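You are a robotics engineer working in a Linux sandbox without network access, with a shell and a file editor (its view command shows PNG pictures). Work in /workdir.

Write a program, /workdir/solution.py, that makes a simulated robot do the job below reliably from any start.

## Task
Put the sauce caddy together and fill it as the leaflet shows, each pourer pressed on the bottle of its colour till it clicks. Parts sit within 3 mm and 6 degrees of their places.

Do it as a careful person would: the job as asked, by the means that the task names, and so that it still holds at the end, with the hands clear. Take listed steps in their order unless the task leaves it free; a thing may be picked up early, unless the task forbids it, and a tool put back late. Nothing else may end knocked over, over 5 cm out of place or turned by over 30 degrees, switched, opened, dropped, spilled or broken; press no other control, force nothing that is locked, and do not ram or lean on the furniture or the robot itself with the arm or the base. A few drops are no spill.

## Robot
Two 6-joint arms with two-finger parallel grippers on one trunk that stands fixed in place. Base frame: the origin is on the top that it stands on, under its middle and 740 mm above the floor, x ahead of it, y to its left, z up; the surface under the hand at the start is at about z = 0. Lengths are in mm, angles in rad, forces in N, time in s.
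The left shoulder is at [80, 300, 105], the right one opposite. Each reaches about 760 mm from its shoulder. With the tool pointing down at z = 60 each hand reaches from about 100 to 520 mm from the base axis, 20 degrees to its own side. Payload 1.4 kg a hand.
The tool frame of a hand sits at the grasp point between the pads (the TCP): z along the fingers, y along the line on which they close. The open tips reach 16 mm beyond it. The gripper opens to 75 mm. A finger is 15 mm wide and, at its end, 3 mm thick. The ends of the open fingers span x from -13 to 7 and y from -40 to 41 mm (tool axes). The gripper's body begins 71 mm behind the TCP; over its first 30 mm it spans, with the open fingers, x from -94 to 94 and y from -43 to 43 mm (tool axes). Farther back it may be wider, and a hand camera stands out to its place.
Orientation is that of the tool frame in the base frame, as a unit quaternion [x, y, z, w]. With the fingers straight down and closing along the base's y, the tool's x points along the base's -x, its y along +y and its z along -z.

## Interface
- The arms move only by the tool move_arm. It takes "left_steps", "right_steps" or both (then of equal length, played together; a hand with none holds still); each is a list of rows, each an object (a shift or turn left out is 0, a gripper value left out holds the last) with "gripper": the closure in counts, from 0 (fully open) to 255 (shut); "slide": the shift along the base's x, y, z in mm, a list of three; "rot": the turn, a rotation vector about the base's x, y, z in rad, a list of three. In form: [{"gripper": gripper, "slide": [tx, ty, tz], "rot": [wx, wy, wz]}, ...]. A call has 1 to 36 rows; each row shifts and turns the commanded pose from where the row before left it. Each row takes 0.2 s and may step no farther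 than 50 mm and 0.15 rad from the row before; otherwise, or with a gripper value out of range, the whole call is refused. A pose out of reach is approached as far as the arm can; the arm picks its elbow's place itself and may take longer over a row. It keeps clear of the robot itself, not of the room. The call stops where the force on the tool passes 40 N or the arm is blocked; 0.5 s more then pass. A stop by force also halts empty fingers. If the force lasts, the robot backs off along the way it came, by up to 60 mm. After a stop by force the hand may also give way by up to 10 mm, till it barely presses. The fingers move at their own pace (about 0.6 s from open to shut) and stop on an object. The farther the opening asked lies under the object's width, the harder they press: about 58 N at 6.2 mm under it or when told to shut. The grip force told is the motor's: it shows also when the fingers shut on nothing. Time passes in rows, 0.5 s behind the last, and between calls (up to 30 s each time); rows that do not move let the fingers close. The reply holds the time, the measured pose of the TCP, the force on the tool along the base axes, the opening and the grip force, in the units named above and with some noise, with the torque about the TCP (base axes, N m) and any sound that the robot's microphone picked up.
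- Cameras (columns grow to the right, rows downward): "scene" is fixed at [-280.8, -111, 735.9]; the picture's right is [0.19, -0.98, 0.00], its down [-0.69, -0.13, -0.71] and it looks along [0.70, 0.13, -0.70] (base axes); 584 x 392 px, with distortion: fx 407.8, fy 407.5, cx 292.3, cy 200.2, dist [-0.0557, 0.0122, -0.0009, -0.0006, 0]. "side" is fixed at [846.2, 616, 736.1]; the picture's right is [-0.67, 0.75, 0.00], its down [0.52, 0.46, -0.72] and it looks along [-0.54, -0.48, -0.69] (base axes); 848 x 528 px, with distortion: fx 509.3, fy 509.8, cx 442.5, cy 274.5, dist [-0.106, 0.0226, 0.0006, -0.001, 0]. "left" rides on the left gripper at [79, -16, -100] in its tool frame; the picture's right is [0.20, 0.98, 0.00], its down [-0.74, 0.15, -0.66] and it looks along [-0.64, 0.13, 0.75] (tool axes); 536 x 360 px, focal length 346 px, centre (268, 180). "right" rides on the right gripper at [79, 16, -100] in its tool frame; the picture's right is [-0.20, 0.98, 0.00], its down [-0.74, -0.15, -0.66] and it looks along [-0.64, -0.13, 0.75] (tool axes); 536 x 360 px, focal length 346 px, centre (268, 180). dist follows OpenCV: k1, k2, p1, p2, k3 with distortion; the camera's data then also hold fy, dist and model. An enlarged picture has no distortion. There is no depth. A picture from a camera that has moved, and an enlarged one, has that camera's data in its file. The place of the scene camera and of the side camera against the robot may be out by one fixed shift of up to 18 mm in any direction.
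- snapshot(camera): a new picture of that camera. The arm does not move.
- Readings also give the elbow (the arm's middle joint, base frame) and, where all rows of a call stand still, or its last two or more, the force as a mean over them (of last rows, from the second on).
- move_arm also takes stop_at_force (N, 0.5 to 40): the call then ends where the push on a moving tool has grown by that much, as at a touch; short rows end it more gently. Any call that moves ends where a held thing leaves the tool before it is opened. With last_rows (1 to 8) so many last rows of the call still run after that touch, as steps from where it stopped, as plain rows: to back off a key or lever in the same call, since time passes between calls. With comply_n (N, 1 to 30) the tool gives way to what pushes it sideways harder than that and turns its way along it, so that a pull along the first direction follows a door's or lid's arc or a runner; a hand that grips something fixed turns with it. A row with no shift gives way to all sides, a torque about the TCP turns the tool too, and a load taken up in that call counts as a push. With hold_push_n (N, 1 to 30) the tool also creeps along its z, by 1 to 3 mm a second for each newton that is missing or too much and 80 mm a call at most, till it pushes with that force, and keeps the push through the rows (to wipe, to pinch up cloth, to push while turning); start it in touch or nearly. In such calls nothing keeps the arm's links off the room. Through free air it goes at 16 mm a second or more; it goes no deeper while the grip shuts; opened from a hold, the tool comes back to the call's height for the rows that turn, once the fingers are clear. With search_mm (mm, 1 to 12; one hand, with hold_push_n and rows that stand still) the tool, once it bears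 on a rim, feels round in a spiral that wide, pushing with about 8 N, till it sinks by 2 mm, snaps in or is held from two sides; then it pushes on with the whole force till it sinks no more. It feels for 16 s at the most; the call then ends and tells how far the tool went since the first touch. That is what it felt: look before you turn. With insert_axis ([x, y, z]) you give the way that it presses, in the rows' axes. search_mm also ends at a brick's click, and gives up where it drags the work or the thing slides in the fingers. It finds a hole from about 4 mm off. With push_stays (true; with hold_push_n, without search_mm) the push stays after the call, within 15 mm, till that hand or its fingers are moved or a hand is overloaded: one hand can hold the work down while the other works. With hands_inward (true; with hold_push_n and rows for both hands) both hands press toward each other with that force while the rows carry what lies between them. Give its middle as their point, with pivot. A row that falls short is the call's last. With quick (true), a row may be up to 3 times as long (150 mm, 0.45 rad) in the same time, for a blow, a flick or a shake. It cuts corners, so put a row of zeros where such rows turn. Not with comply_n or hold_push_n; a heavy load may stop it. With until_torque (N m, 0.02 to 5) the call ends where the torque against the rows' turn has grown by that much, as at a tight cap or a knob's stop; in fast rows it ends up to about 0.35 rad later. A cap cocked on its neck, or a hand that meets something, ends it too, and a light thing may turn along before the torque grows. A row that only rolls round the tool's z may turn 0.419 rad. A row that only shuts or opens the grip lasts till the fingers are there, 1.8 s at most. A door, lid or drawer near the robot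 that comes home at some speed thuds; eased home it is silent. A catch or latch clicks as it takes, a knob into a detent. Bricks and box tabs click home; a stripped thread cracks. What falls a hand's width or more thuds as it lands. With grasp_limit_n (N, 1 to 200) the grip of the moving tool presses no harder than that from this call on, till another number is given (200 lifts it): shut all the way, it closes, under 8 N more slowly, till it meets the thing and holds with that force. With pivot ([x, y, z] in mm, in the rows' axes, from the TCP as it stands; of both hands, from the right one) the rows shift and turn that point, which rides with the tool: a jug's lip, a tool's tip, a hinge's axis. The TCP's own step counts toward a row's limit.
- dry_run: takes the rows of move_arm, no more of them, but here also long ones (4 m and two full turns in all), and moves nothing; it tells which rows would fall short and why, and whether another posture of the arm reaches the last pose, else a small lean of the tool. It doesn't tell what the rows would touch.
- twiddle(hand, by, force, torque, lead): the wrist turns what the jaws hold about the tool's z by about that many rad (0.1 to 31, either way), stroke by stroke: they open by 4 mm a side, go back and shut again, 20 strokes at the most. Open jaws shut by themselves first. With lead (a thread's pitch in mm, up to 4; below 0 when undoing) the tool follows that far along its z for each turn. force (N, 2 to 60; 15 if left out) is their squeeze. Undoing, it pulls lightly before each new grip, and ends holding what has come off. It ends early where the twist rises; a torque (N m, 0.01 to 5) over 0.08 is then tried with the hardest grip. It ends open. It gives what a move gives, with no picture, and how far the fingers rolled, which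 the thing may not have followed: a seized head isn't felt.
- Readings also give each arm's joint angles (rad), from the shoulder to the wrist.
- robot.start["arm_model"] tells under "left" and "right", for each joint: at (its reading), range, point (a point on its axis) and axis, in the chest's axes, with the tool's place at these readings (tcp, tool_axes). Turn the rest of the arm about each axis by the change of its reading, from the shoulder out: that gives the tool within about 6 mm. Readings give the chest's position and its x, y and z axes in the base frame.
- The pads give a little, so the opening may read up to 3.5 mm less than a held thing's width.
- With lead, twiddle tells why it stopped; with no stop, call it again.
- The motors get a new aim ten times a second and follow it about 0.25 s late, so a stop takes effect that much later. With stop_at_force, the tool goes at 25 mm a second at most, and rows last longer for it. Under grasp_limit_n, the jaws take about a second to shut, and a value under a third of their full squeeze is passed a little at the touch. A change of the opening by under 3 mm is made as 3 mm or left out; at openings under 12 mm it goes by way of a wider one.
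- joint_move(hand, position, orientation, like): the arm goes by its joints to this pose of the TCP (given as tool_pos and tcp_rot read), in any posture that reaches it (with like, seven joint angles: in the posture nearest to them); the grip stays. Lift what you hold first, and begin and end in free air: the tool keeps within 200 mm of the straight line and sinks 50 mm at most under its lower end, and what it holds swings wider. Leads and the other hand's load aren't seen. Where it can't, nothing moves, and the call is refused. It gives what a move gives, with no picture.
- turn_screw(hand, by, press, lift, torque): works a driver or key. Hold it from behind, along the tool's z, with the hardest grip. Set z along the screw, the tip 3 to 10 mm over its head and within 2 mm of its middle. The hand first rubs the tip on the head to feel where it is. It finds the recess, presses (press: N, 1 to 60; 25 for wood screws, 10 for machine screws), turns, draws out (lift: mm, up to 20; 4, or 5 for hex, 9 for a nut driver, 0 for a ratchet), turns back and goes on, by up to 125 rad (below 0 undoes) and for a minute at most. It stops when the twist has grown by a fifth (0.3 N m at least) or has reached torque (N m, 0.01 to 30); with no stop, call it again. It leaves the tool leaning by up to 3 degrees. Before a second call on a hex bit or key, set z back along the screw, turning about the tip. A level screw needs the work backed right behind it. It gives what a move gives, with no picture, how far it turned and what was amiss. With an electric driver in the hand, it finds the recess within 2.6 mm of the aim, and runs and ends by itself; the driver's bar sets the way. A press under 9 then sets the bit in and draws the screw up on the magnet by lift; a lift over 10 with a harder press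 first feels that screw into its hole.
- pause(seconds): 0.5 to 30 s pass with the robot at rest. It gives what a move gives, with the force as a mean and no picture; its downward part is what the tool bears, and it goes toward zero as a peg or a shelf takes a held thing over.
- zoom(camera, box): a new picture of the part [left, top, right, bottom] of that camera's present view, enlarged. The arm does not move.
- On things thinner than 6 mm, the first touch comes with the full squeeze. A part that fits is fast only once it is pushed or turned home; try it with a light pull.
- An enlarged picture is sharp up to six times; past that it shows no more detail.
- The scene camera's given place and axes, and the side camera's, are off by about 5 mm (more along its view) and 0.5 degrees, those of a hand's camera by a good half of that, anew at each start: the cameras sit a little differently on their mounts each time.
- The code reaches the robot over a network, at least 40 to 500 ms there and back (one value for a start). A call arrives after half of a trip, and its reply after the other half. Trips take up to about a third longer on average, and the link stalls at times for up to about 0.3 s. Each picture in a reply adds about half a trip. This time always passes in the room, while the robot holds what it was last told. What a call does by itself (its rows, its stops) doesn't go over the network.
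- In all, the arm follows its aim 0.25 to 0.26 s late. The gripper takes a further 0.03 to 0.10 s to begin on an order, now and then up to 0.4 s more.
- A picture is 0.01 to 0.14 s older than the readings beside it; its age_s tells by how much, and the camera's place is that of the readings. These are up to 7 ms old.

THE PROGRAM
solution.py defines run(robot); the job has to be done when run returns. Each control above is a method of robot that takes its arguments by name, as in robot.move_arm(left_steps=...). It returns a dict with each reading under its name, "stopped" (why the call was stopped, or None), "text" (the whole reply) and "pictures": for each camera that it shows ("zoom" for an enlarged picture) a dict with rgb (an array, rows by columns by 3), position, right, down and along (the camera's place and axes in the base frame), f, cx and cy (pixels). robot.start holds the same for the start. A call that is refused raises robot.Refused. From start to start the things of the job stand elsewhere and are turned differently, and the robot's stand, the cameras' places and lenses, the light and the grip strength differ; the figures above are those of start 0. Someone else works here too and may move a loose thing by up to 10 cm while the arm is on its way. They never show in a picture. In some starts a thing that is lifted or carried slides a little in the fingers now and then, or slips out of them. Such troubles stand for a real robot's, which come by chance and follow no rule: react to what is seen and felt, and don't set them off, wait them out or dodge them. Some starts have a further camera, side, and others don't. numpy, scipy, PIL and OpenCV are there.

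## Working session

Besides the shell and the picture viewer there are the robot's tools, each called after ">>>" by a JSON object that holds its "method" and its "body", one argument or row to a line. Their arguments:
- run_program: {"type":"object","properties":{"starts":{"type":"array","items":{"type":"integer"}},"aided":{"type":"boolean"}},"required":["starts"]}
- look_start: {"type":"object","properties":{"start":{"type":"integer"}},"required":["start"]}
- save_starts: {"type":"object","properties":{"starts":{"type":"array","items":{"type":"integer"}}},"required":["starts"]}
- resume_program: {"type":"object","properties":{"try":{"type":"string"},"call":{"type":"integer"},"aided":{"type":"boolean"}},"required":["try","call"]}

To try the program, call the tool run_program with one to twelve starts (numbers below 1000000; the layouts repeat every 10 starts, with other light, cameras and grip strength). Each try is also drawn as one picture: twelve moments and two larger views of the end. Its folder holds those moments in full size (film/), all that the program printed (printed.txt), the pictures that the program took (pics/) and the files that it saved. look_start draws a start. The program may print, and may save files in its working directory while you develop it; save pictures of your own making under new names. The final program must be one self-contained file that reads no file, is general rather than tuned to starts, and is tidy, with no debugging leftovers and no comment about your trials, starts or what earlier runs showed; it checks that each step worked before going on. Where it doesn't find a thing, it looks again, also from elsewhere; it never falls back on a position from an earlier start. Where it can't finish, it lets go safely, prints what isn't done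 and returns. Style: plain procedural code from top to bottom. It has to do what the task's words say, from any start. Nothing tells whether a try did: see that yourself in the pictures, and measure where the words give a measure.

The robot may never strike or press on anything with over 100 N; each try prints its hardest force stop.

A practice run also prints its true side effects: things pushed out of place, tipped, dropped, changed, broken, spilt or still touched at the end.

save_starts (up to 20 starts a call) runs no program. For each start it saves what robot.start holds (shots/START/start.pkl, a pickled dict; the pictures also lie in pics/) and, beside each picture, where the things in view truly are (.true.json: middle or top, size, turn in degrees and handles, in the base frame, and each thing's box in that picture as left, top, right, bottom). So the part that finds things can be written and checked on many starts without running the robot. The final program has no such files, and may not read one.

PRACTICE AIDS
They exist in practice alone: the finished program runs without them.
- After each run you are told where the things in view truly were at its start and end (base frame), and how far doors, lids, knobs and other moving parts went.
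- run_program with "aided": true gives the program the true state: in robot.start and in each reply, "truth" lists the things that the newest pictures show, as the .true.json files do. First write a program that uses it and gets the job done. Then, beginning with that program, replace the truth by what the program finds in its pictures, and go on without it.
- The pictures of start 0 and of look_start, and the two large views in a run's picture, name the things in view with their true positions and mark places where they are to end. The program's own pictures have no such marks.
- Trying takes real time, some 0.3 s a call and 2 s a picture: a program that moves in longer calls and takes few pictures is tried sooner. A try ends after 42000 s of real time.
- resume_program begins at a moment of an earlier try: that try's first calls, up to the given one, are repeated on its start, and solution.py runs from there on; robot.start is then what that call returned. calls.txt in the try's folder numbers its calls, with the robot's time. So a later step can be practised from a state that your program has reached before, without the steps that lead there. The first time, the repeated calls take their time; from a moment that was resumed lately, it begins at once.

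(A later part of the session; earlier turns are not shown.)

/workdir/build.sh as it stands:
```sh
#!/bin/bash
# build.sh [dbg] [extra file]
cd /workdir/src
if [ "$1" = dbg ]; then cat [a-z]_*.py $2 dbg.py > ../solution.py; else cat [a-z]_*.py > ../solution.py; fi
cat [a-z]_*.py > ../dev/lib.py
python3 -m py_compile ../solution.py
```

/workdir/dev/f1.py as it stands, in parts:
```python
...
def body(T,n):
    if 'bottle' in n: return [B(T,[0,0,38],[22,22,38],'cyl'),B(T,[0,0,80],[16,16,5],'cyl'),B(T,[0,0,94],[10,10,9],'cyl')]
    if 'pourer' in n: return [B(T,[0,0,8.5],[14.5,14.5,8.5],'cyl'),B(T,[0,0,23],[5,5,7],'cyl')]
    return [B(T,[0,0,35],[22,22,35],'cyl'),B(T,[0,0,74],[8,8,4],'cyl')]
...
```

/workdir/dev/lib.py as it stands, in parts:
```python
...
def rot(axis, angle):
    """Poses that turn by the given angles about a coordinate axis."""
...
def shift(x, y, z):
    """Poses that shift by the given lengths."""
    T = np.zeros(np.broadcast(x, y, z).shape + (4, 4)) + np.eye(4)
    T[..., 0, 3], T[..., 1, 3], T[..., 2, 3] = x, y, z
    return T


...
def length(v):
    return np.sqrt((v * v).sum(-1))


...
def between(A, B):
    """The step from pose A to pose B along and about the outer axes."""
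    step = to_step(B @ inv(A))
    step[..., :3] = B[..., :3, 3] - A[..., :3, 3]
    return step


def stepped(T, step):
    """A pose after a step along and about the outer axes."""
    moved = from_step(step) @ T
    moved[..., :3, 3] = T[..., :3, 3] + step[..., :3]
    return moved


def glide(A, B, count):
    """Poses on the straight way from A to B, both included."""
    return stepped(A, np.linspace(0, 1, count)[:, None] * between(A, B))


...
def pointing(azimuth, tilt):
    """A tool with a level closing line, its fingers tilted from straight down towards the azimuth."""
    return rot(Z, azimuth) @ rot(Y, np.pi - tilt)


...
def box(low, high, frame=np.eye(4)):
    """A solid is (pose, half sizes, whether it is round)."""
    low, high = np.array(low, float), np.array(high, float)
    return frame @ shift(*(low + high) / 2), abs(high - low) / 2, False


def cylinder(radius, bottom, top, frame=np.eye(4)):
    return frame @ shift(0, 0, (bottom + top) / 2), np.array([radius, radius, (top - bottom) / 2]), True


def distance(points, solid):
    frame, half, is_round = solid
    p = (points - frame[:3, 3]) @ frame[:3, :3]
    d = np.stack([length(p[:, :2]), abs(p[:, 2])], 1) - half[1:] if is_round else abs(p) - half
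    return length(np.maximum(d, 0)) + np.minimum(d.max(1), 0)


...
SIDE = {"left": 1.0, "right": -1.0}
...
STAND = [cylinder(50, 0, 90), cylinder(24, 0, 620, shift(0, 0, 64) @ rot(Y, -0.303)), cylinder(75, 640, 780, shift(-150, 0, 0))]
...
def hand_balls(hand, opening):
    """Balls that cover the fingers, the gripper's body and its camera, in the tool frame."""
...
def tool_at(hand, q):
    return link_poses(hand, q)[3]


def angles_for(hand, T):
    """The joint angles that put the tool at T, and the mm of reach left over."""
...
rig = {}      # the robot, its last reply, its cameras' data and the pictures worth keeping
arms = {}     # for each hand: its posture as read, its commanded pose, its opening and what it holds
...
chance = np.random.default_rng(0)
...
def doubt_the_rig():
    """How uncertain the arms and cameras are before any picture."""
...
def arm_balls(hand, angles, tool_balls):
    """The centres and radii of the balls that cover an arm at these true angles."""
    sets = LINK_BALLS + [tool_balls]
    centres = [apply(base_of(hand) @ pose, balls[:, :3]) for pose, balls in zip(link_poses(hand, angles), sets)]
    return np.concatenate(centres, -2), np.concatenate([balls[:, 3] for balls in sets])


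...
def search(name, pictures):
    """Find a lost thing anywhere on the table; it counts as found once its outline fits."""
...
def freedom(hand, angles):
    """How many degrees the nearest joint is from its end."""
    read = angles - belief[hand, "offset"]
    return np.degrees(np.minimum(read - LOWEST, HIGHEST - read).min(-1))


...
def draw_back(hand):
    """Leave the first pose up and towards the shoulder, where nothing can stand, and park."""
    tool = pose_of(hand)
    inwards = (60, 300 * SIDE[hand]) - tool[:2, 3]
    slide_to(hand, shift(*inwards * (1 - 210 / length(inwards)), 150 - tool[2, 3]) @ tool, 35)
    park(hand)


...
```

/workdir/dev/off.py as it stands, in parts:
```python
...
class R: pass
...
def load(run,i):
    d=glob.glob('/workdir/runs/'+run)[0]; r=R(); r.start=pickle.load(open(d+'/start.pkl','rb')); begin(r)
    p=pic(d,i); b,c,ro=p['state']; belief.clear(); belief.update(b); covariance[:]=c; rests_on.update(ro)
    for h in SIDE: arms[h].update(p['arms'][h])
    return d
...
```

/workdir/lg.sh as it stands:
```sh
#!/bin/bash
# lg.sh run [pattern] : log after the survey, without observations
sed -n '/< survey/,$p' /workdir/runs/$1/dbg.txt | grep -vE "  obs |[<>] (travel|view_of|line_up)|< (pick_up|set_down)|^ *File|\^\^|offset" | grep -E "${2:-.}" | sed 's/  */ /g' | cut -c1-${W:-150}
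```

View /workdir/runs/020_start61/film.png

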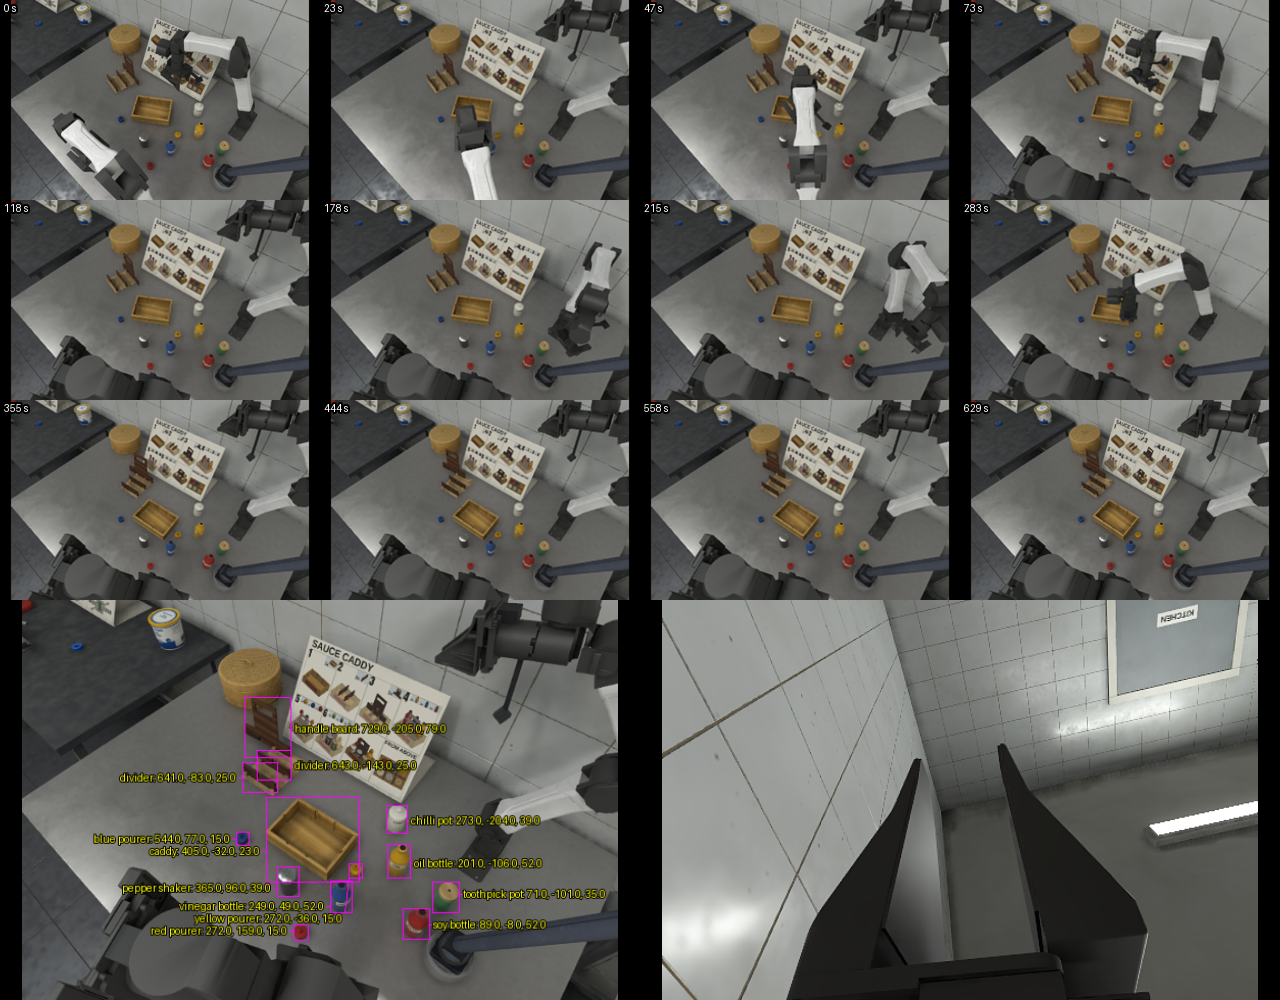

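```bash
cd /workdir && sed -n 1,172p runs/020_start61/dbg.txt | grep -vE "[<>] (travel)|> view_of" | sed 's/  */ /g' | cut -c1-140 | awk 'NR<=110'; tail -6 runs/020_start61/dbg.txt
```

```text
 0 > survey
 10 > find_leaflet
 10 obs 1 side leaflet OK sup 0.85 d2 13 n 484 step [ -9.2 -10.4 8.8 0.9 -0.9 -0.1] sig [21. 20.2 13.9]
 10 obs 0 scene leaflet OK sup 0.86 d2 11 n 484 step [10.6 12.9 7.5 0.8 0.2 1.1] sig [17.4 16.7 14.1]
 10 < find_leaflet True cpu 0.7
 10 > search caddy
 10 obs 3 side caddy OK sup 0.72 d2 17 n 517 step [-24.5 -2. -44.3 0.7 0.2 -0.3] sig [15. 14.8 13. ]
 10 obs 2 scene caddy OK sup 0.85 d2 2 n 518 step [-5.4 7.7 5.9 -0.1 0.4 -0.3] sig [14.6 14.6 13.2]
 10 obs 1 side caddy OK sup 0.72 d2 7 n 517 step [ 1.2 0.9 2.4 0.1 0.2 -0. ] sig [1.5 0.8 2.4]
 10 obs 0 scene caddy OK sup 0.84 d2 4 n 518 step [ 0.2 -0.1 -0.2 -0.1 -0.1 0. ] sig [0.5 1.5 2.3]
 10 < search True cpu 1.6
 10 truth caddy err [-4.7 -4.4 -0. ] yaw 0.1 tilt 0
 10 > search holder
 10 obs 5 side holder OK sup 0.66 d2 4 n 367 step [-2.1 -4.9 4.8 0. 0.2 0.7] sig [7.7 8.1 2.9]
 10 obs 4 scene holder NO sup 0.46 d2 8 n 389 step [ 1.4 0.2 -2.2 0.1 -0.4 -0.1] sig [2.1 1.4 2.7]
 10 obs 1 side holder OK sup 0.60 d2 3 n 371 step [-0.1 -0.3 -0.2 0. 0. -0.1] sig [0.4 1.4 2.6]
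 10 obs 0 scene holder NO sup 0.68 d2 79 n 389 step [ 1.6 2.8 -8.7 0.3 -1. -0.3] sig [2.1 1.4 2.7]
 10 obs 7 side holder OK sup 0.65 d2 1 n 371 step [-4.2 -1.4 0.2 0. 0. 0.3] sig [7.7 8.1 2.9]
 10 obs 6 scene holder NO sup 0.65 d2 108 n 389 step [ 5.3 1.1 -8.3 0.4 -1.5 -0.4] sig [2.1 1.4 2.7]
 10 obs 1 side holder OK sup 0.60 d2 8 n 371 step [-0.1 -0.8 -0. 0.1 0. -0.1] sig [0.5 1.4 2.6]
 10 obs 0 scene holder NO sup 0.68 d2 82 n 389 step [ 1.8 2.4 -8.8 0.3 -1. -0.2] sig [2.1 1.4 2.7]
 10 obs 9 side holder OK sup 0.65 d2 3 n 367 step [-5.7 -3.6 3.3 0. 0.1 1.1] sig [7.7 8.1 2.9]
 10 obs 8 scene holder NO sup 0.47 d2 14 n 389 step [ 4.3 -1.5 3.1 0.1 -0.2 -0.2] sig [2.1 1.4 2.7]
 10 obs 1 side holder OK sup 0.60 d2 7 n 371 step [-0.1 -0.7 -0. 0.1 -0. -0.1] sig [0.5 1.4 2.6]
 10 obs 0 scene holder NO sup 0.68 d2 81 n 389 step [ 1.7 2.5 -8.8 0.3 -1. -0.2] sig [2.1 1.4 2.7]
 10 obs 11 side holder OK sup 0.65 d2 2 n 333 step [-4.6 3. 2.5 -0. -0. -1.2] sig [7.7 8.1 2.8]
 10 obs 10 scene holder OK sup 0.51 d2 26 n 389 step [ 1. -0.7 -7.8 0. 0.6 -0.2] sig [2. 1.4 2.6]
 10 obs 1 side holder OK sup 0.60 d2 3 n 333 step [ 0.3 0.4 -0.2 -0. 0. -0. ] sig [0.4 1.4 2.5]
 10 obs 0 scene holder OK sup 0.58 d2 23 n 394 step [-1.1 -0.4 0.2 -0.1 0.1 -0. ] sig [2. 0.7 2.2]
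 10 < search True cpu 3.3
 10 > calibrate
 22 < view_of cpu 0.1
 22 obs 16 left caddy OK sup 0.80 d2 2 n 517 step [-4.5 -9.6 15.1 -2.4 -1.9 -1.2] sig [32.8 29.2 44.6]
 25 < view_of cpu 0.1
 25 obs 17 left caddy OK sup 0.81 d2 2 n 494 step [-5.1 -4.7 -0.7 -0.2 0.6 -0.1] sig [5.3 3.9 5.3]
 28 < view_of cpu 0.1
 28 obs 18 left caddy OK sup 0.82 d2 2 n 513 step [ 2.2 2.2 -1.5 0.4 0.1 -0. ] sig [4. 2.3 6.8]
 31 < view_of cpu 0.1
 31 obs 19 left caddy OK sup 0.83 d2 1 n 514 step [-0. 0.1 -0.9 -0.1 0.3 -0. ] sig [3.8 2.3 3.2]
 35 < view_of cpu 0.1
 35 obs 20 left caddy OK sup 0.81 d2 4 n 474 step [ 2.7 2.1 -0.2 0.1 0.2 -0.1] sig [2.5 2.2 2.4]
 37 < view_of cpu 0.1
 37 obs 21 left caddy OK sup 0.79 d2 0 n 462 step [ 0.3 0.3 0.1 -0. -0.1 0. ] sig [1.4 1.3 1.6]
 40 < view_of cpu 0.1
 40 obs 22 left caddy OK sup 0.82 d2 2 n 517 step [ 1.6 0.2 -0. -0.1 -0.2 0.1] sig [1.7 1.6 1.6]
 45 < view_of cpu 0.1
 45 obs 23 left caddy OK sup 0.75 d2 4 n 443 step [ 0.1 -0.2 -1.1 0.1 0.4 0. ] sig [1.7 1.9 1.6]
 47 < view_of cpu 0.1
 47 obs 24 left caddy OK sup 0.83 d2 4 n 493 step [-2.3 -0.2 -0.4 0.1 0. -0.2] sig [1.4 1.1 1.2]
 55 < view_of cpu 0.1
 55 obs 25 right caddy OK sup 0.84 d2 1 n 506 step [13.5 5.8 2.8 1.6 -0.3 -0.5] sig [28.4 26.5 31.9]
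 57 < view_of cpu 0.1
 57 obs 26 right caddy OK sup 0.81 d2 3 n 495 step [-0.3 1. -6.1 0. 0.7 -0.2] sig [2.9 3.8 6.8]
 60 < view_of cpu 0.1
 60 obs 27 right caddy OK sup 0.85 d2 2 n 514 step [ 1.9 -6.2 1.4 -0.1 -0.2 -0.2] sig [3.6 5.5 4.1]
 63 < view_of cpu 0.1
 63 obs 28 right caddy OK sup 0.84 d2 1 n 486 step [ 0.7 -1.5 0.3 0.1 -0. -0.1] sig [1.5 2. 1.5]
 66 < view_of cpu 0.1
 66 obs 29 right caddy OK sup 0.86 d2 0 n 499 step [-0.2 -0.3 -0.3 0. 0. -0. ] sig [2.2 1.7 1.7]
 70 < view_of cpu 0.1
 70 obs 30 right caddy OK sup 0.77 d2 1 n 451 step [ 1. 0.5 1. -0. -0.1 0.1] sig [1.6 1.6 1.5]
 72 < view_of cpu 0.1
 72 obs 31 right caddy OK sup 0.82 d2 1 n 473 step [-0.5 -0.2 0.2 0.1 0. -0.1] sig [1.5 1.3 1.5]
 76 < view_of cpu 0.2
 76 obs 32 right caddy OK sup 0.80 d2 3 n 517 step [-0.2 0.9 -0.7 -0.1 0.1 0.1] sig [1.4 1.4 1.5]
 81 < view_of cpu 0.1
 81 obs 33 right caddy OK sup 0.83 d2 1 n 498 step [-0.7 1.1 -0.8 0. 0.1 0. ] sig [1.4 1.4 1.2]
 85 obs 13 side caddy OK sup 0.71 d2 17 n 517 step [-21.4 0.1 -44.8 0.6 -1.2 0.6] sig [24.2 24.1 13. ]
 85 obs 12 scene caddy OK sup 0.85 d2 6 n 518 step [17.5 12.5 5.8 -0.1 0.3 -0.6] sig [16.9 16.9 13.2]
 85 obs 15 side caddy OK sup 0.72 d2 9 n 105 step [-1.1 -0.1 0. -0.1 -0. -0. ] sig [2.5 1.6 4.5]
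 85 obs 15 side holder OK sup 0.66 d2 1 n 333 step [-12.7 -1.6 1.5 -0. 0. -0.1] sig [21.3 21.4 2.7]
 85 obs 14 scene holder NO sup 0.61 d2 68 n 389 step [ -1.8 -2.2 -10.4 -0.4 1.3 -0.2] sig [2. 1.5 2.7]
 85 < calibrate cpu 21.3
 85 obs 43 side leaflet OK sup 0.82 d2 3 n 221 step [-7.9 19.2 -0.3 -0. -0.2 0.2] sig [16.5 16.4 2.1]
 85 obs 18 left leaflet NO sup 0.81 d2 36 n 371 step [-0. -5.8 1.7 0.2 0.4 0.5] sig [1.9 1.6 2.1]
 85 obs 41 side leaflet NO sup 0.84 d2 74 n 158 step [ 2. -8. 12.7 1. -0.6 -0.5] sig [0.9 1.6 2.3]
 85 obs 26 right leaflet OK sup 0.77 d2 26 n 248 step [-1. -4. 4.3 0.2 0.3 -0.6] sig [1.6 1.6 1.8]
 85 obs 20 left leaflet OK sup 0.71 d2 7 n 343 step [-0.8 -1.1 2.6 0.1 -0. 0.1] sig [1.8 1.4 2. ]
 85 obs 16 left leaflet OK sup 0.78 d2 3 n 358 step [-1.7 -0.8 -0.6 -0.1 -0. 0.1] sig [1.9 1.5 2.3]
 85 obs 35 scene leaflet OK sup 0.85 d2 22 n 183 step [-3.9 -0.3 -4.7 -0.2 0. 0.1] sig [1.3 1.3 2.1]
 85 obs 33 right leaflet OK sup 0.78 d2 6 n 275 step [-1.5 -0.5 1.4 0. -0. 0.3] sig [1.3 1.4 1.3]
 110 < view_of cpu 0.1
 112 < view_of cpu 0.1
 124 < view_of cpu 0.1
 128 < view_of cpu 0.1
 128 > search red bottle
 128 obs 39 side red bottle OK sup 0.84 d2 29 n 203 step [-8. 1.5 14.6 0.5 -0. -0. ] sig [8.8 8.7 3.9]
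 128 obs 40 side red bottle OK sup 0.84 d2 13 n 203 step [ 6.7 4.1 8.4 0.1 -0.2 -0. ] sig [3. 1.8 3.6]
 128 obs 44 right red bottle NO sup 0.43 d2 12 n 199 step [-0.9 -1.1 -5.2 -0.6 -0.1 -0.1] sig [2.3 2.8 1.8]
 128 obs 34 scene red bottle NO sup 0.41 d2 2 n 195 step [-1.2 -0.8 -1.1 0. -0.1 0. ] sig [1.4 2.1 3.9]
 128 obs 30 right red bottle NO sup 0.46 d2 5 n 93 step [ 3.1 0.4 -1.5 -0. -0.3 -0.1] sig [1.8 2. 1.5]
 128 obs 46 left red bottle NO sup 0.33 d2 2 n 157 step [ 2. 2.8 -0.1 0.1 0.2 -0. ] sig [2.8 2.8 1.9]
 128 obs 41 side red bottle OK sup 0.85 d2 7 n 71 step [ 5.3 3. 5.9 0.1 -0. 0. ] sig [3.8 2.4 4.7]
 128 < search True cpu 0.9
 128 truth red bottle err [-14.9 1.1 0. ] tilt 0
 128 > search blue bottle
 629 cpu 237
 629 left offset [-1.3, 0.17, 0.61, 1.98, -0.13, 1.7] sag [0.0, 0.03, 0.01, 0.15, 0.13, 0.01] backlash [-0.02, 0.0, 0.0, 0.01, 0.06, 0.0] slack [0.08, -0.01, -0.03, -0.02, -0.03, -0.01] eye [ 2.1  3.5  2.6 -0.3  0.1 -0.1]
 629 right offset [1.38, 0.58, -1.8, 0.69, 1.15, -0.44] sag [0.0, 0.02, 0.1, 0.13, -0.04, 0.0] backlash [-0.11, 0.0, -0.01, 0.05, 0.14, 0.0] slack [0.05, -0.07, -0.02, -0.01, 0.02, 0.05] eye [ 0.7 -2.9 -3.9 -0.2 -0.1 -0.2]
 629 stand [15.3 -9.6 -2.4  0.2 -0.5 -1. ]
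 629 scene [ -0.3 -10.8  16.9   0.2  -0.8  -0.1]
 629 side [-23.   20.9 -10.7   0.9   0.1   0.2]
```

```bash
cd /workdir && cat dev/show.py dev/crop.py; python3 dev/show.py 020_start61 3 2 11 10
```

```text
# show.py run ids... : pictures with the fitted outlines
import sys,pickle,cv2,numpy as np,glob
d=glob.glob('/workdir/runs/'+sys.argv[1])[0]; M=[]
f=open(d+'/marks.pkl','rb')
try:
    while True: M.append(pickle.load(f))
except Exception: pass
ims=[]; a=sys.argv[2:]; W=int(a.pop(0)[1:]) if a[0][0]=='w' else 536; bare=a[0]=='bare' and a.pop(0)
for i in map(int,a):
    p=pickle.load(open(d+'/p%03d.pkl'%i,'rb')); im=cv2.imdecode(p['rgb'],1); im=np.clip(255*(im/255.)**.75,0,255).astype('u1'); k=W/im.shape[1]
    im=cv2.resize(im,None,fx=k,fy=k,interpolation=cv2.INTER_AREA if k<1 else cv2.INTER_CUBIC)
    for n,m in ({m[1]:m for m in M if m[0]==i} if not bare else {}).items():
        for u,v in ((m[3]+.5)*k).astype(int):
            if 0<=u<im.shape[1] and 0<=v<im.shape[0]: im[v,u]=(0,255,0) if m[2] else (255,0,255)
    cv2.putText(im,'%d %s'%(i,p['camera']),(3,14),0,.5,(0,255,255)); c=np.zeros((int(W*.675),W,3),'u1'); c[:im.shape[0]]=im[:len(c),:W]; ims.append(c)
n=max(1,min(len(ims),1620//W))
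while len(ims)%n: ims.append(ims[0]*0)
cv2.imwrite('/workdir/m.png',np.vstack([np.hstack(ims[i:i+n]) for i in range(0,len(ims),n)]))
# crop.py run name ids... : enlarged crops round the fitted outline of one thing (bare | marked)
import sys,pickle,cv2,numpy as np,glob
d=glob.glob('/workdir/runs/'+sys.argv[1])[0]; name=sys.argv[2]; M=[]
f=open(d+'/marks.pkl','rb')
try:
    while True: M.append(pickle.load(f))
except Exception: pass
ims=[]; S=400 if len(sys.argv)<=11 else 270
for i in map(int,sys.argv[3:]):
    p=pickle.load(open(d+'/p%03d.pkl'%i,'rb')); im=cv2.imdecode(p['rgb'],1); im=np.clip(255*(im/255.)**.75,0,255).astype('u1')
    ms={m[1]:m for m in M if m[0]==i}; px=ms[name][3] if name in ms else np.array([[0,0],im.shape[1::-1]]); c=(px.min(0)+px.max(0))/2; r=max(25,(1.1 if name in ms else 1)*abs(px-c).max()*(1.5 if 'pourer' in name else 1.1)); k=S/2/r
    im=cv2.warpAffine(im,np.array([[k,0,S/2-k*c[0]],[0,k,S/2-k*c[1]]]),(S,S),flags=cv2.INTER_CUBIC)
    for n,m in ms.items():
        for u,v in (m[3]-c)*k+S/2: cv2.circle(im,(int(round(u)),int(round(v))),1,((0,255,0) if n==name else (255,255,0)) if m[2] else (255,0,255),-1)
    cv2.putText(im,'%d %s'%(i,p['camera']),(3,14),0,.5,(0,255,255)); ims.append(im)
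n=min(len(ims),1620//S)
while len(ims)%n: ims.append(ims[0]*0)
cv2.imwrite('/workdir/m.png',np.vstack([np.hstack(ims[i:i+n]) for i in range(0,len(ims),n)]))
```

View /workdir/m.png

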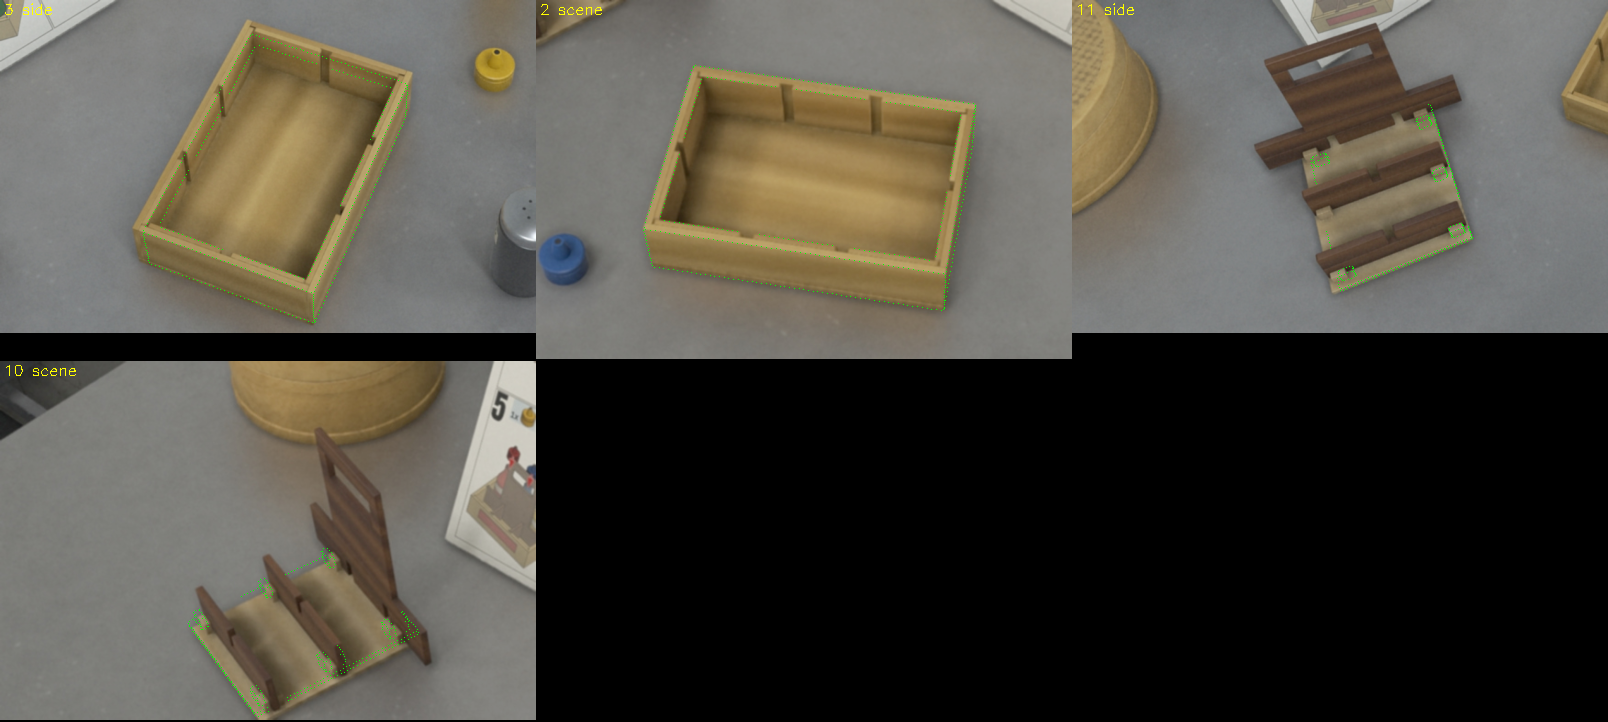

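```bash
cd /workdir && grep -E "^ *(5[89][0-9]|6[0-3][0-9]) " runs/020_start63/dbg.txt | grep -vE "[<>] (travel|view_of|still_there)" | grep -vE "obs.*(bottle|pot|shaker|caddy|holder|blue|yellow)" | sed 's/  */ /g' | cut -c1-170 | head -30; grep -E "truth (red pourer|caddy)" runs/020_start63/dbg.txt; tail -5 runs/020_start63/dbg.txt; for s in 49 64; do ./lg.sh 020_start$s | grep -B6 "SETBACK"; done
```

```text
 588 lined yellow bottle bel [ 0.4 -0. 45.6] lean 0.7 true [-0.4 -1.7 44.9] tilt 0 0 F [ 0.1 0.4 -1.8]
 591 lowered yellow bottle bel [-0.4 0.5 5.1] lean 0.2 true [-0.4 -0.7 3.9] tilt 0 0 F [-0.8 0.2 -0.3]
 591 < lead_in None cpu 0.8
 591 > set_down yellow bottle caddy
 594 seated yellow bottle bel [-0.1 -0.1 0.3] lean 0.4 true [-0.4 -0.7 -0.1] tilt 0 0 F [ 0. -0.8 -0.2]
 596 placed yellow bottle bel [-0.9 -1.1 -0. ] lean 0.1 true [-1.4 -0.7 -0.1] tilt 0 0
 596 < set_down None cpu 0.4
 596 plan red pourer right cost 1.2 tilt 20 [ 0. 0. 19.]
 596 > pick_up red pourer right
 604 obs 135 right red pourer OK sup 0.82 d2 5 n 112 step [ 0.3 -2.7 -0.4 -0.2 -0. -0. ] sig [1.4 1.4 1.9]
 608 KEY right hand out of reach, approached as far as the arm can row 10 (row 10: the arm would meet the robot's body; short by 5.0 mm and 0.0 rad)
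 608 gripped red pourer width 50.8 force 0.0
 610 SETBACK the fingers missed the red pourer
 610 > recover
 617 obs 142 side red pourer OK sup 0.76 d2 7 n 118 step [ 1.3 1.6 -3.1 -0. -0. -0. ] sig [3.3 0.8 6.3]
 617 obs 143 side red pourer OK sup 0.77 d2 2 n 118 step [ 2.3 0.1 -4.7 -0. -0. -0. ] sig [3.2 0.4 6.3]
 617 obs 136 scene red pourer OK sup 0.80 d2 2 n 119 step [-6.2 -2.4 -4.1 0. 0. 0. ] sig [9.1 3.4 6.4]
 617 obs 137 scene red pourer OK sup 0.80 d2 2 n 119 step [-7.5 -2.8 -5.2 -0. 0. 0. ] sig [9.1 3.4 6.4]
 617 obs 139 scene red pourer OK sup 0.85 d2 2 n 79 step [-5.9 -2.2 -4.2 0. 0. 0. ] sig [9.4 3.5 6.6]
 617 < recover None cpu 2.4
 617 plan red pourer right cost 1.2 tilt 20 [ 0. 0. 19.]
 617 > pick_up red pourer right
 628 obs 150 right red pourer OK sup 0.80 d2 1 n 112 step [ 0. 0.3 0. 0. -0. 0. ] sig [1.2 1.1 1.9]
 631 KEY right hand out of reach, approached as far as the arm can row 10 (row 10: the arm would meet the robot's body; short by 4.0 mm and 0.0 rad)
 631 gripped red pourer width 50.8 force 0.0
 634 SETBACK the fingers missed the red pourer
 634 > recover
  10    truth caddy err [-0.4 -1.7  0. ] yaw 0.3 tilt 0
 124    truth red pourer err [0.1 2.4 0. ]  tilt 0
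 213    truth caddy err [2.3 4.2 0. ] yaw -0.0 tilt 0
 873    truth caddy err [2.3 4.6 0.1] yaw 0.2 tilt 0
 873    truth red pourer err [-1.3  4.3  0. ]  tilt 0
 873 left offset [-0.39, 0.88, -1.03, -0.85, -0.86, 1.32] sag [0.0, 0.02, 0.16, 0.09, 1.99, -0.01] backlash [-0.09, 0.0, -0.0, 0.09, 0.03, -0.0] slack [0.01, -0.04, -0.03, -0.01, -0.0, 0.0] eye [-1.8  0.2 -3.5 -0.2  0.1  0. ]
 873 right offset [0.56, 0.54, -1.42, -2.04, 1.16, -0.38] sag [0.0, 0.03, 0.32, 0.13, 0.82, 0.01] backlash [-0.03, 0.0, -0.01, 0.02, 0.11, 0.0] slack [0.06, 0.03, -0.08, -0.07, -0.07, 0.03] eye [ 2.1  0.6 -3.8  0.1  0.1  0.1]
 873 stand [-2.   5.5 -0.3 -0.2 -1.   0.1]
 873 scene [10.6  7.2  3.3 -0.4  0.1  0.1]
 873 side [ 1.1 11.   2.7  0.2 -0.  -0.2]
 728 seated yellow bottle bel [-0.8 0.4 0.3] lean 0.0 true [-0.2 1. -0. ] tilt 0 0 F [ 1.8 -0.2 -0.9]
 732 placed yellow bottle bel [-0.8 0.6 0. ] lean 0.1 true [-0.2 1. -0.1] tilt 0 0
 732 plan chilli pot right cost 0.6 tilt 0 [ 0. 0. 60.]
 732 > pick_up chilli pot right
 748 KEY right hand out of reach, approached as far as the arm can row 7 (row 7: the arm would meet the robot's body; short by 5.0 mm and 0.0 rad)
 748 gripped chilli pot width 65.9 force 0.1
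 751 SETBACK the fingers missed the chilli pot
 490 seated blue bottle bel [ 0.6 -0.1 0.3] lean 0.2 true [ 0.3 2.1 -0. ] tilt 0 0 F [-0.9 1.5 0. ]
 493 placed blue bottle bel [ 0.8 1.3 -0. ] lean 0.1 true [ 0.3 2.1 -0.1] tilt 0 0
 493 plan yellow bottle left cost 1.3 tilt 30 [ 0. 0. 64.]
 493 > pick_up yellow bottle left
 509 KEY left hand out of reach, approached as far as the arm can row 9 (row 9: the arm would meet the robot's body; short by 5.0 mm and 0.0 rad)
 509 gripped yellow bottle width 66.2 force 0.0
 511 SETBACK the fingers missed the yellow bottle
```

```bash
cd /workdir/dev && cat >> off.py <<'E'
def trace(run):
    f=open(glob.glob('/workdir/runs/'+run)[0]+'/trace.pkl','rb'); out=[]
    try:
        while True: out.append(pickle.load(f))
    except Exception: return out
E
cat > t36.py <<'E'
from off import *
import os
for d in sorted(glob.glob('/workdir/runs/020_*')):
    run=d.split('/')[-1]; load(run,0); doubt_the_rig(); seen=0
    for c,st,k,r in trace(run):
        keys=[x for x in r if 'out of reach' in x]
        if keys and seen<2:
            seen+=1; h=keys[0].split()[0]; q=np.delete(r[h+'_joint angles'],2); hb=hand_balls(h,r[h+'_width']); C,R=arm_balls(h,q,hb)
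            print(run,c,st[-3:],r[keys[0]],q.round(2),r[h+'_tool_pos'])
            for i,s in enumerate(STAND):
                g=distance(C,s)-R; j=g.argmin()
                if g[j]<60 and j>2: print('   stand',i,'gap %.0f'%g[j],'ball',j,C[j].round(),R[j], hb[j-15].round() if j>=15 else '')
            own=length(C[:5,None]-C[None,15:])-R[:5,None]-R[15:]; print('   own %.0f'%own.min())
E
python3 t36.py; grep -l "out of reach" ../runs/01[3-7]*/dbg.txt
```

```text
020_start49 539 ['take_hold', 'slide_to', 'send'] row 7 (row 7: the arm would meet the robot's body; short by 5.0 mm and 0.0 rad) [ 2.18 -0.49  2.39  1.25  1.56  0.28] [-10.5, -224.4, 75.9]
   stand 5 gap 40 ball 19 [  20. -208.   62.] 1.7750000000000001 [ -6. -35.  14.   2.]
   own 7
020_start63 435 ['take_hold', 'slide_to', 'send'] row 10 (row 10: the arm would meet the robot's body; short by 5.0 mm and 0.0 rad) [1.45 0.63 1.49 1.15 1.18 1.28] [2.8, 86.4, 34.3]
   stand 0 gap 2 ball 73 [31. 54. 78.] 10.8 [ -4. -36. -49.  11.]
   stand 1 gap 28 ball 63 [24. 55. 68.] 8.475 [ -1. -34. -37.   8.]
   stand 3 gap 57 ball 92 [ 94. 140.  58.] 13.0 [-82.  38. -61.  13.]
   stand 4 gap 59 ball 14 [115. 165. 162.] 38.0 
   own 200
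020_start63 458 ['take_hold', 'slide_to', 'send'] row 10 (row 10: the arm would meet the robot's body; short by 4.0 mm and 0.0 rad) [1.46 0.63 1.48 1.15 1.2  1.28] [2.5, 86.6, 33.1]
   stand 0 gap 2 ball 73 [30. 55. 78.] 10.8 [ -4. -36. -49.  11.]
   stand 1 gap 28 ball 63 [23. 56. 68.] 8.475 [ -1. -34. -37.   8.]
   stand 3 gap 56 ball 92 [ 94. 140.  58.] 13.0 [-82.  38. -61.  13.]
   stand 4 gap 57 ball 14 [112. 166. 162.] 38.0 
   own 199
020_start64 360 ['take_hold', 'slide_to', 'send'] row 9 (row 9: the arm would meet the robot's body; short by 5.0 mm and 0.0 rad) [ 0.75 -0.61  2.5   0.78  1.67  0.18] [204.6, 176.2, 67.9]
   own 33
../runs/013_start38/dbg.txt
../runs/014_start40/dbg.txt
../runs/015_start38/dbg.txt
../runs/017_start38/dbg.txt
../runs/017_start42/dbg.txt
```

```bash
cd /workdir
cat > src/extra_body.py <<'E'


def assemble():
    out = []
    robot = rig['robot']
    for hand in SIDE:
        draw_back(hand)
    for hand in SIDE:
        s = SIDE[hand]
        for n in range(450):
            kind = n % 3
            if kind == 0:
                a, r = chance.uniform(-2.2, 1.2) * s, chance.uniform(60, 230)
                p = np.array([60 + r * np.cos(a), 300 * s + r * np.sin(a), chance.uniform(10, 200)])
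                away = np.array([np.cos(a), np.sin(a), 0])
            elif kind == 1:
                z = chance.uniform(10, 130)
                a, r = chance.uniform(-0.3, 2.2) * s, chance.uniform(20, 100)
                p = np.array([r * np.cos(a), r * np.sin(a), z])
                away = np.array([np.cos(a), np.sin(a), 0.3])
            else:
                a, r = chance.uniform(-1.6, 0.3) * s, chance.uniform(100, 220)
                p = np.array([60 + r * np.cos(a), 300 * s + r * np.sin(a), chance.uniform(10, 110)])
                away = np.array([np.cos(a), np.sin(a), 0])
            bearing = np.arctan2(p[1] - 300 * s, p[0] - 60)
            for _ in range(100):
                T = shift(*p) @ pointing(bearing + chance.uniform(-1.9, 1.9), chance.uniform(-0.3, 0.8))
                ways = glide(shift(*130 * away) @ T, T, 8)
                q, reach = angles_for(hand, ways)
                if min(freedom(hand, q).min(), reach.min()) > 3:
                    break
            else:
                continue
            mid = np.array([q[0, 0] * 0.5, 0.1, 1.4, 1.4, 1.57, 0])
            poses = np.concatenate([tool_at(hand, np.linspace(arms[hand]['q'], mid, 3))[1:], tool_at(hand, np.linspace(mid, q[0], 4))[1:], [T]])
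            part = np.array([arms[hand]['aim'], *poses])
            rows = [{"slide": step[:3].tolist(), "rot": step[3:].tolist()} for step in between(part[:-1], part[1:])]
            try:
                reply = robot.dry_run(**{hand + '_steps': rows})
            except robot.Refused as e:
                reply = {'text': 'REFUSED ' + str(e)}
            out.append((hand, kind, poses, reply['text'], arms[hand]['opening']))
        pickle.dump(out, open('body.pkl', 'wb'))
E
./build.sh dbg extra_body.py
```

```text
(no output)
```

>>> {"method": "run_program", "body": {
  "starts": [62],
  "aided": true
}}

```text
start 62: the program ran to its end; ended at 64 s after 898 calls; force stops 0; side effects: none; picture: runs/021_start62/film.png
truly, at the start (base frame, mm): caddy middle [334.0, 119.0, 23.0], turned 121.0 degrees; divider middle [508.0, 488.0, 25.0], turned -153.0 degrees; divider middle [535.0, 435.0, 25.0], turned -153.0 degrees; handle board middle [562.0, 381.0, 80.0], turned -153.0 degrees; soy bottle middle [436.0, 13.0, 52.0], turned 124.0 degrees; vinegar bottle middle [53.0, -70.0, 52.0], turned -40.0 degrees; oil bottle middle [455.0, 277.0, 52.0], turned 172.0 degrees; chilli pot middle [246.0, 28.0, 39.0], turned 139.0 degrees; pepper shaker middle [178.0, -92.0, 39.0], turned 116.0 degrees; toothpick pot middle [255.0, 328.0, 35.0], turned 64.0 degrees; red pourer middle [158.0, -10.0, 15.0], turned -81.0 degrees; blue pourer middle [348.0, 323.0, 15.0], turned 151.0 degrees; yellow pourer middle [351.0, -93.0, 15.0], turned 53.0 degrees; leaflet middle [567.0, -70.0, 133.0], turned -137.0 degrees; divider holder middle [535.0, 435.0, 9.0], turned -153.0 degrees
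truly, at the end (base frame, mm): caddy middle [334.0, 119.0, 23.0], turned 121.0 degrees; divider middle [508.0, 488.0, 25.0], turned -153.0 degrees; divider middle [535.0, 435.0, 25.0], turned -153.0 degrees; handle board middle [562.0, 381.0, 80.0], turned -153.0 degrees; soy bottle middle [436.0, 13.0, 52.0], turned 124.0 degrees; vinegar bottle middle [53.0, -70.0, 52.0], turned -40.0 degrees; oil bottle middle [455.0, 277.0, 52.0], turned 172.0 degrees; chilli pot middle [246.0, 28.0, 39.0], turned 139.0 degrees; pepper shaker middle [178.0, -92.0, 39.0], turned 116.0 degrees; toothpick pot middle [255.0, 328.0, 35.0], turned 64.0 degrees; red pourer middle [158.0, -10.0, 15.0], turned -81.0 degrees; blue pourer middle [348.0, 323.0, 15.0], turned 151.0 degrees; yellow pourer middle [351.0, -93.0, 15.0], turned 53.0 degrees
Not done: first divider, second divider, handle board, red bottle, blue bottle, yellow bottle, red pourer, blue pourer, yellow pourer, chilli pot, pepper shaker, toothpick pot
```

```bash
cd /workdir/dev && python3 - <<'E'
import pickle,re,collections
B=pickle.load(open('../runs/021_start62/body.pkl','rb'))
c=collections.Counter(re.sub(r'-?\d+\.?\d*','#',b[3]) for b in B)
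for k,v in c.most_common(8): print(v,repr(k[:400]))
print(len(B),B[0][4]); print([b[3] for b in B if 'body' in b[3]][:2])
E
```

```text
425 'every row is in reach'
88 "left hand would fall short: row # (row #: the arm would meet the robot's body; short by # mm and # rad; no clear posture reaches the last pose from here; it does with the tool turned by [#, #, #] rad about the base axes)"
78 "right hand would fall short: row # (row #: the arm would meet the robot's body; short by # mm and # rad; no clear posture reaches the last pose from here)"
69 "left hand would fall short: row # (row #: the arm would meet the robot's body; short by # mm and # rad; no clear posture reaches the last pose from here)"
67 "right hand would fall short: row # (row #: the arm would meet the robot's body; short by # mm and # rad; no clear posture reaches the last pose from here; it does with the tool turned by [#, #, #] rad about the base axes)"
20 "left hand would fall short: row #, #, # (row #: the arm would meet the robot's body; short by # mm and # rad; no clear posture reaches the last pose from here)"
18 "right hand would fall short: row #, # (row #: the arm would meet the robot's body; short by # mm and # rad; no clear posture reaches the last pose from here)"
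15 "right hand would fall short: row #, #, # (row #: the arm would meet the robot's body; short by # mm and # rad; no clear posture reaches the last pose from here)"
893 74.9
["left hand would fall short: row 6 (row 6: the arm would meet the robot's body; short by 24.0 mm and 0.0 rad; no clear posture reaches the last pose from here; it does with the tool turned by [0.017, 0.489, 0.192] rad about the base axes)", "left hand would fall short: row 6 (row 6: the arm would meet the robot's body; short by 4.0 mm and 0.0 rad; no clear posture reaches the last pose from here; it does with the tool turned by [0.175, 0.157, -0.105] rad about the base axes)"]
```

```bash
cd /workdir/dev && cat > t37.py <<'E'
from off import *
load('020_start62',0); doubt_the_rig()
B=pickle.load(open('../runs/021_start62/body.pkl','rb'))
D=[]
for h,kind,poses,text,op in B:
    T=poses[-1]; A=poses[-2]
    if 'every row' in text: D.append((h,kind,angles_for(h,T)[0],0))
    else:
        m=re.search(r'short: row 6 \(row 6: the arm would meet the robot.s body; short by ([\d.]+) mm and ([\d.]+)',text)
        if m:
            d=float(m.group(1)); u=between(T,A); u/=length(u[:3]); D.append((h,kind,angles_for(h,stepped(T,u*d))[0],1))
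pickle.dump(D,open('/tmp/body.pkl','wb'))
rows=[]
for h,kind,q,b in D:
    hb=hand_balls(h,75); C,R=arm_balls(h,q,hb)
    st=[(distance(C[3:],s)-R[3:]).min() for s in STAND]
    own=length(C[:5,None]-C[None,15:])-R[:5,None]-R[15:]; wr=length(C[:5,None]-C[None,11:15])-R[:5,None]-R[11:15]
    rows.append([kind,b,st[0],st[1],min(st[3],st[5]),min(st[4],st[6]),own.min(),wr.min(),*q])
rows=np.array(rows); np.set_printoptions(precision=1)
for kind in range(3):
    r=rows[(rows[:,0]==kind)&(rows[:,1]==1)]; g=r[:,2:8]; w=g.argmin(1); print('kind',kind,len(r))
    for i in range(6):
        if (w==i).any(): print('  ',['postbase','post','plate','foot','own','wrist'][i],(w==i).sum(),np.percentile(g[w==i,i],[0,10,50,90,100]))
    f=rows[(rows[:,0]==kind)&(rows[:,1]==0)][:,2:8]; print('   free: min gaps',f.min(0))
r=rows[rows[:,1]==1]; r=r[np.argsort(-r[:,2:8].min(1))][:14]; np.set_printoptions(precision=2); print(r)
E
python3 t37.py
```

```text
kind 0 57
   postbase 2 [-17.2 -15.6  -9.1  -2.6  -1. ]
   post 4 [-7.7 -5.9 -0.7  1.2  1.6]
   plate 9 [ 4.2  8.  10.7 20.3 24.3]
   foot 33 [-4.5  2.8  7.8 14.9 26.2]
   own 9 [-17.3 -15.  -11.4  -5.5  -3.2]
   free: min gaps [ 21.9  40.4  19.5  -2.9 -13.5  68.9]
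kind 1 171
   postbase 67 [-20.3 -13.8  -7.9   0.5   6. ]
   post 102 [-13.   -6.2   0.6   4.   18.7]
   foot 1 [30. 30. 30. 30. 30.]
   own 1 [-10.6 -10.6 -10.6 -10.6 -10.6]
   free: min gaps [ -5.3  -9.1  54.2  27.8  35.1 125. ]
kind 2 85
   postbase 5 [-21.4 -21.  -11.2  -5.9  -5. ]
   post 3 [-9.3 -8.4 -4.9 -3.4 -3.1]
   plate 9 [ 5.4  6.  16.4 24.7 28.3]
   foot 61 [-7.6 -4.7  4.6 14.1 18.3]
   own 7 [-11.9  -7.8  -2.2   6.5   9.3]
   free: min gaps [-1.5 28.1 10.1 -4.9 -0.9 45.9]
[[  1.     1.    42.4   68.91  36.36  29.98  33.59 102.62   1.44  -0.29   2.34   1.28   1.49   0.41]
 [  2.     1.   127.09 153.84  28.26  37.45  83.56  84.83   0.92  -0.5    2.67   0.47   1.77   0.34]
 [  0.     1.    89.48 102.78  26.86  26.16  44.5   90.35   1.35  -0.31   2.43   1.18   1.76  -0.88]
 [  0.     1.    86.78 115.78  24.3   33.02  61.9   83.19   1.28  -0.36   2.51   1.05   1.72  -1.18]
 [  2.     1.    46.14  72.05  23.8   49.61  86.19  77.75   1.48  -0.32   2.59   0.91   2.27   1.62]
 [  2.     1.    99.33 127.74  23.35  34.11  66.18  76.13   0.97  -0.59   2.56   1.     1.06  -1.24]
 [  2.     1.    70.99  97.67  22.26  54.1   90.78  86.08   1.21  -0.31   2.55   0.9    1.61  -1.61]
 [  0.     1.    69.72  75.12  19.33  23.55  59.73  65.26   1.72  -0.61   2.6    1.05   2.2    1.41]
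 [  1.     1.    29.95  18.74  36.06  41.19  28.11 105.91   1.86  -0.3    2.33   1.25   1.67  -0.62]
 [  2.     1.   227.74 150.08  68.65  18.25  54.46  73.42  -0.5   -0.65   2.55   1.06   1.17  -1.14]
 [  2.     1.   191.13 218.48  33.7   16.41  50.09  80.83  -0.12  -0.28   2.5    1.11   1.41   0.71]
 [  2.     1.    44.88  53.98  16.36  54.25  50.7  108.8    1.53  -0.2    2.36   1.13   1.71  -0.77]
 [  0.     1.    93.98 124.62  15.86  18.43  65.74  64.25   0.61  -0.48   2.62   1.     1.65   1.62]
 [  2.     1.   160.46 185.01  29.61  15.85  46.17  73.29   0.41  -0.56   2.5    1.21   0.97  -1.6 ]]
```

```bash
cd /workdir/dev && cat > t38.py <<'E'
from off import *
from scipy.optimize import least_squares
load('020_start62',0); doubt_the_rig()
D=pickle.load(open('/tmp/body.pkl','rb'))
CS=[];bs=[];Q=[]
for h,kind,q,b in D:
    C,R=arm_balls(h,q,hand_balls(h,75)); CS.append(C*[1,SIDE[h],1]); bs.append(b); Q.append(q)
C=np.array(CS); bs=np.array(bs); n=len(C); Q=np.array(Q)
own=(length(C[:,:5,None]-C[:,None,15:])-R[:5,None]-R[15:]).min((1,2))
def parts(p):
    S=[cylinder(p[0],0,p[1]),cylinder(p[2],0,620,shift(0,0,64)@rot(Y,-0.303)),cylinder(p[3],0,p[4],shift(p[5],300,0)),box((60-p[6],300-p[7],0),(60+p[6],300+p[7],p[8]))]
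    G=[(distance(C[:,5:].reshape(-1,3),s).reshape(n,-1)-R[5:]) for s in S]
    return np.array([g.min(1) for g in G]+[own-p[9]]),np.array([g.argmin(1)+5 for g in G])
def res(p):
    g=parts(p)[0].min(0); return np.where(bs,g,np.minimum(g,0))
best=None
for t in range(6):
    p0=np.array([50,90,24,50,140,65,38,102,20,0.])+(t>0)*chance.normal(size=10)*[3,10,1,5,20,3,5,5,15,3]
    r=least_squares(res,p0,loss='soft_l1',f_scale=4,diff_step=.02,max_nfev=25)
    if best is None or r.cost<best.cost: best=r
p=best.x; print(p,best.cost); G,A=parts(p); g=G.min(0); w=G.argmin(0)
for i in range(5):
    m=(w==i)&(bs==1)
    if m.any(): print(i,m.sum(),np.percentile(g[m],[0,10,50,90,100]))
hb=hand_balls('left',75)
for k in np.argsort(-g*bs)[:8]: print(G[:,k].round(),Q[k],[hb[a-15].round() for a in A[2:,k]])
E
python3 t38.py
```

```text
[ 38.96  86.43  24.04  60.07 116.62  64.94  37.68 107.4   55.38  -9.04] 2538.183171768777
0 62 [-10.4   -5.25  -0.28   7.15  17.  ]
1 120 [-13.04  -6.36   0.63   4.13   8.36]
2 91 [-16.63  -6.76   0.91   5.82  14.38]
3 24 [-7.24 -4.37  0.44  4.85  9.5 ]
4 16 [-8.28 -5.03 -0.47  7.84 13.63]
[ 17.  31. 106.  58. 153.] [ 1.33 -0.22  2.43  0.55  0.9  -1.01] [array([  86.,  -18., -108.,   19.]), array([  86.,  -18., -108.,   19.])]
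[178. 196.  14.  70.  16.] [ 0.65 -0.47  2.4   0.96  1.58  0.04] [array([  86.,  -18., -108.,   19.]), array([  3., -41.,  -7.,   4.])]
[ 98. 116.  16.  40.  14.] [ 1.05 -0.2   2.34  1.    1.57 -0.08] [array([  86.,  -18., -108.,   19.]), array([  5., -39.,  14.,   2.])]
[82. 86. 12. 66. 23.] [ 1.45 -0.79  2.45  0.93  1.68  0.17] [array([  86.,  -18., -108.,   19.]), array([  5., -40.,   8.,   2.])]
[ 11.  12. 127.  86. 136.] [ 1.59  0.1   2.08  1.07  1.73 -0.98] [array([ -6.,  50., -61.,  13.]), array([  2.,  42., -16.,   5.])]
[ 10.  27. 214. 165. 217.] [ 1.26  0.33  1.94  0.85  0.78 -1.54] [array([ -6.,  50., -61.,  13.]), array([ -6.,  50., -61.,  13.])]
[ 10.  22. 172. 129. 184.] [ 1.31  0.03  2.1   0.81  0.98 -1.22] [array([  86.,  -18., -108.,   19.]), array([  86.,  -18., -108.,   19.])]
[48. 62. 43.  9. 18.] [ 1.48 -0.19  2.3   1.16  1.63 -0.41] [array([  86.,  -18., -108.,   19.]), array([  5., -39.,  14.,   2.])]
```

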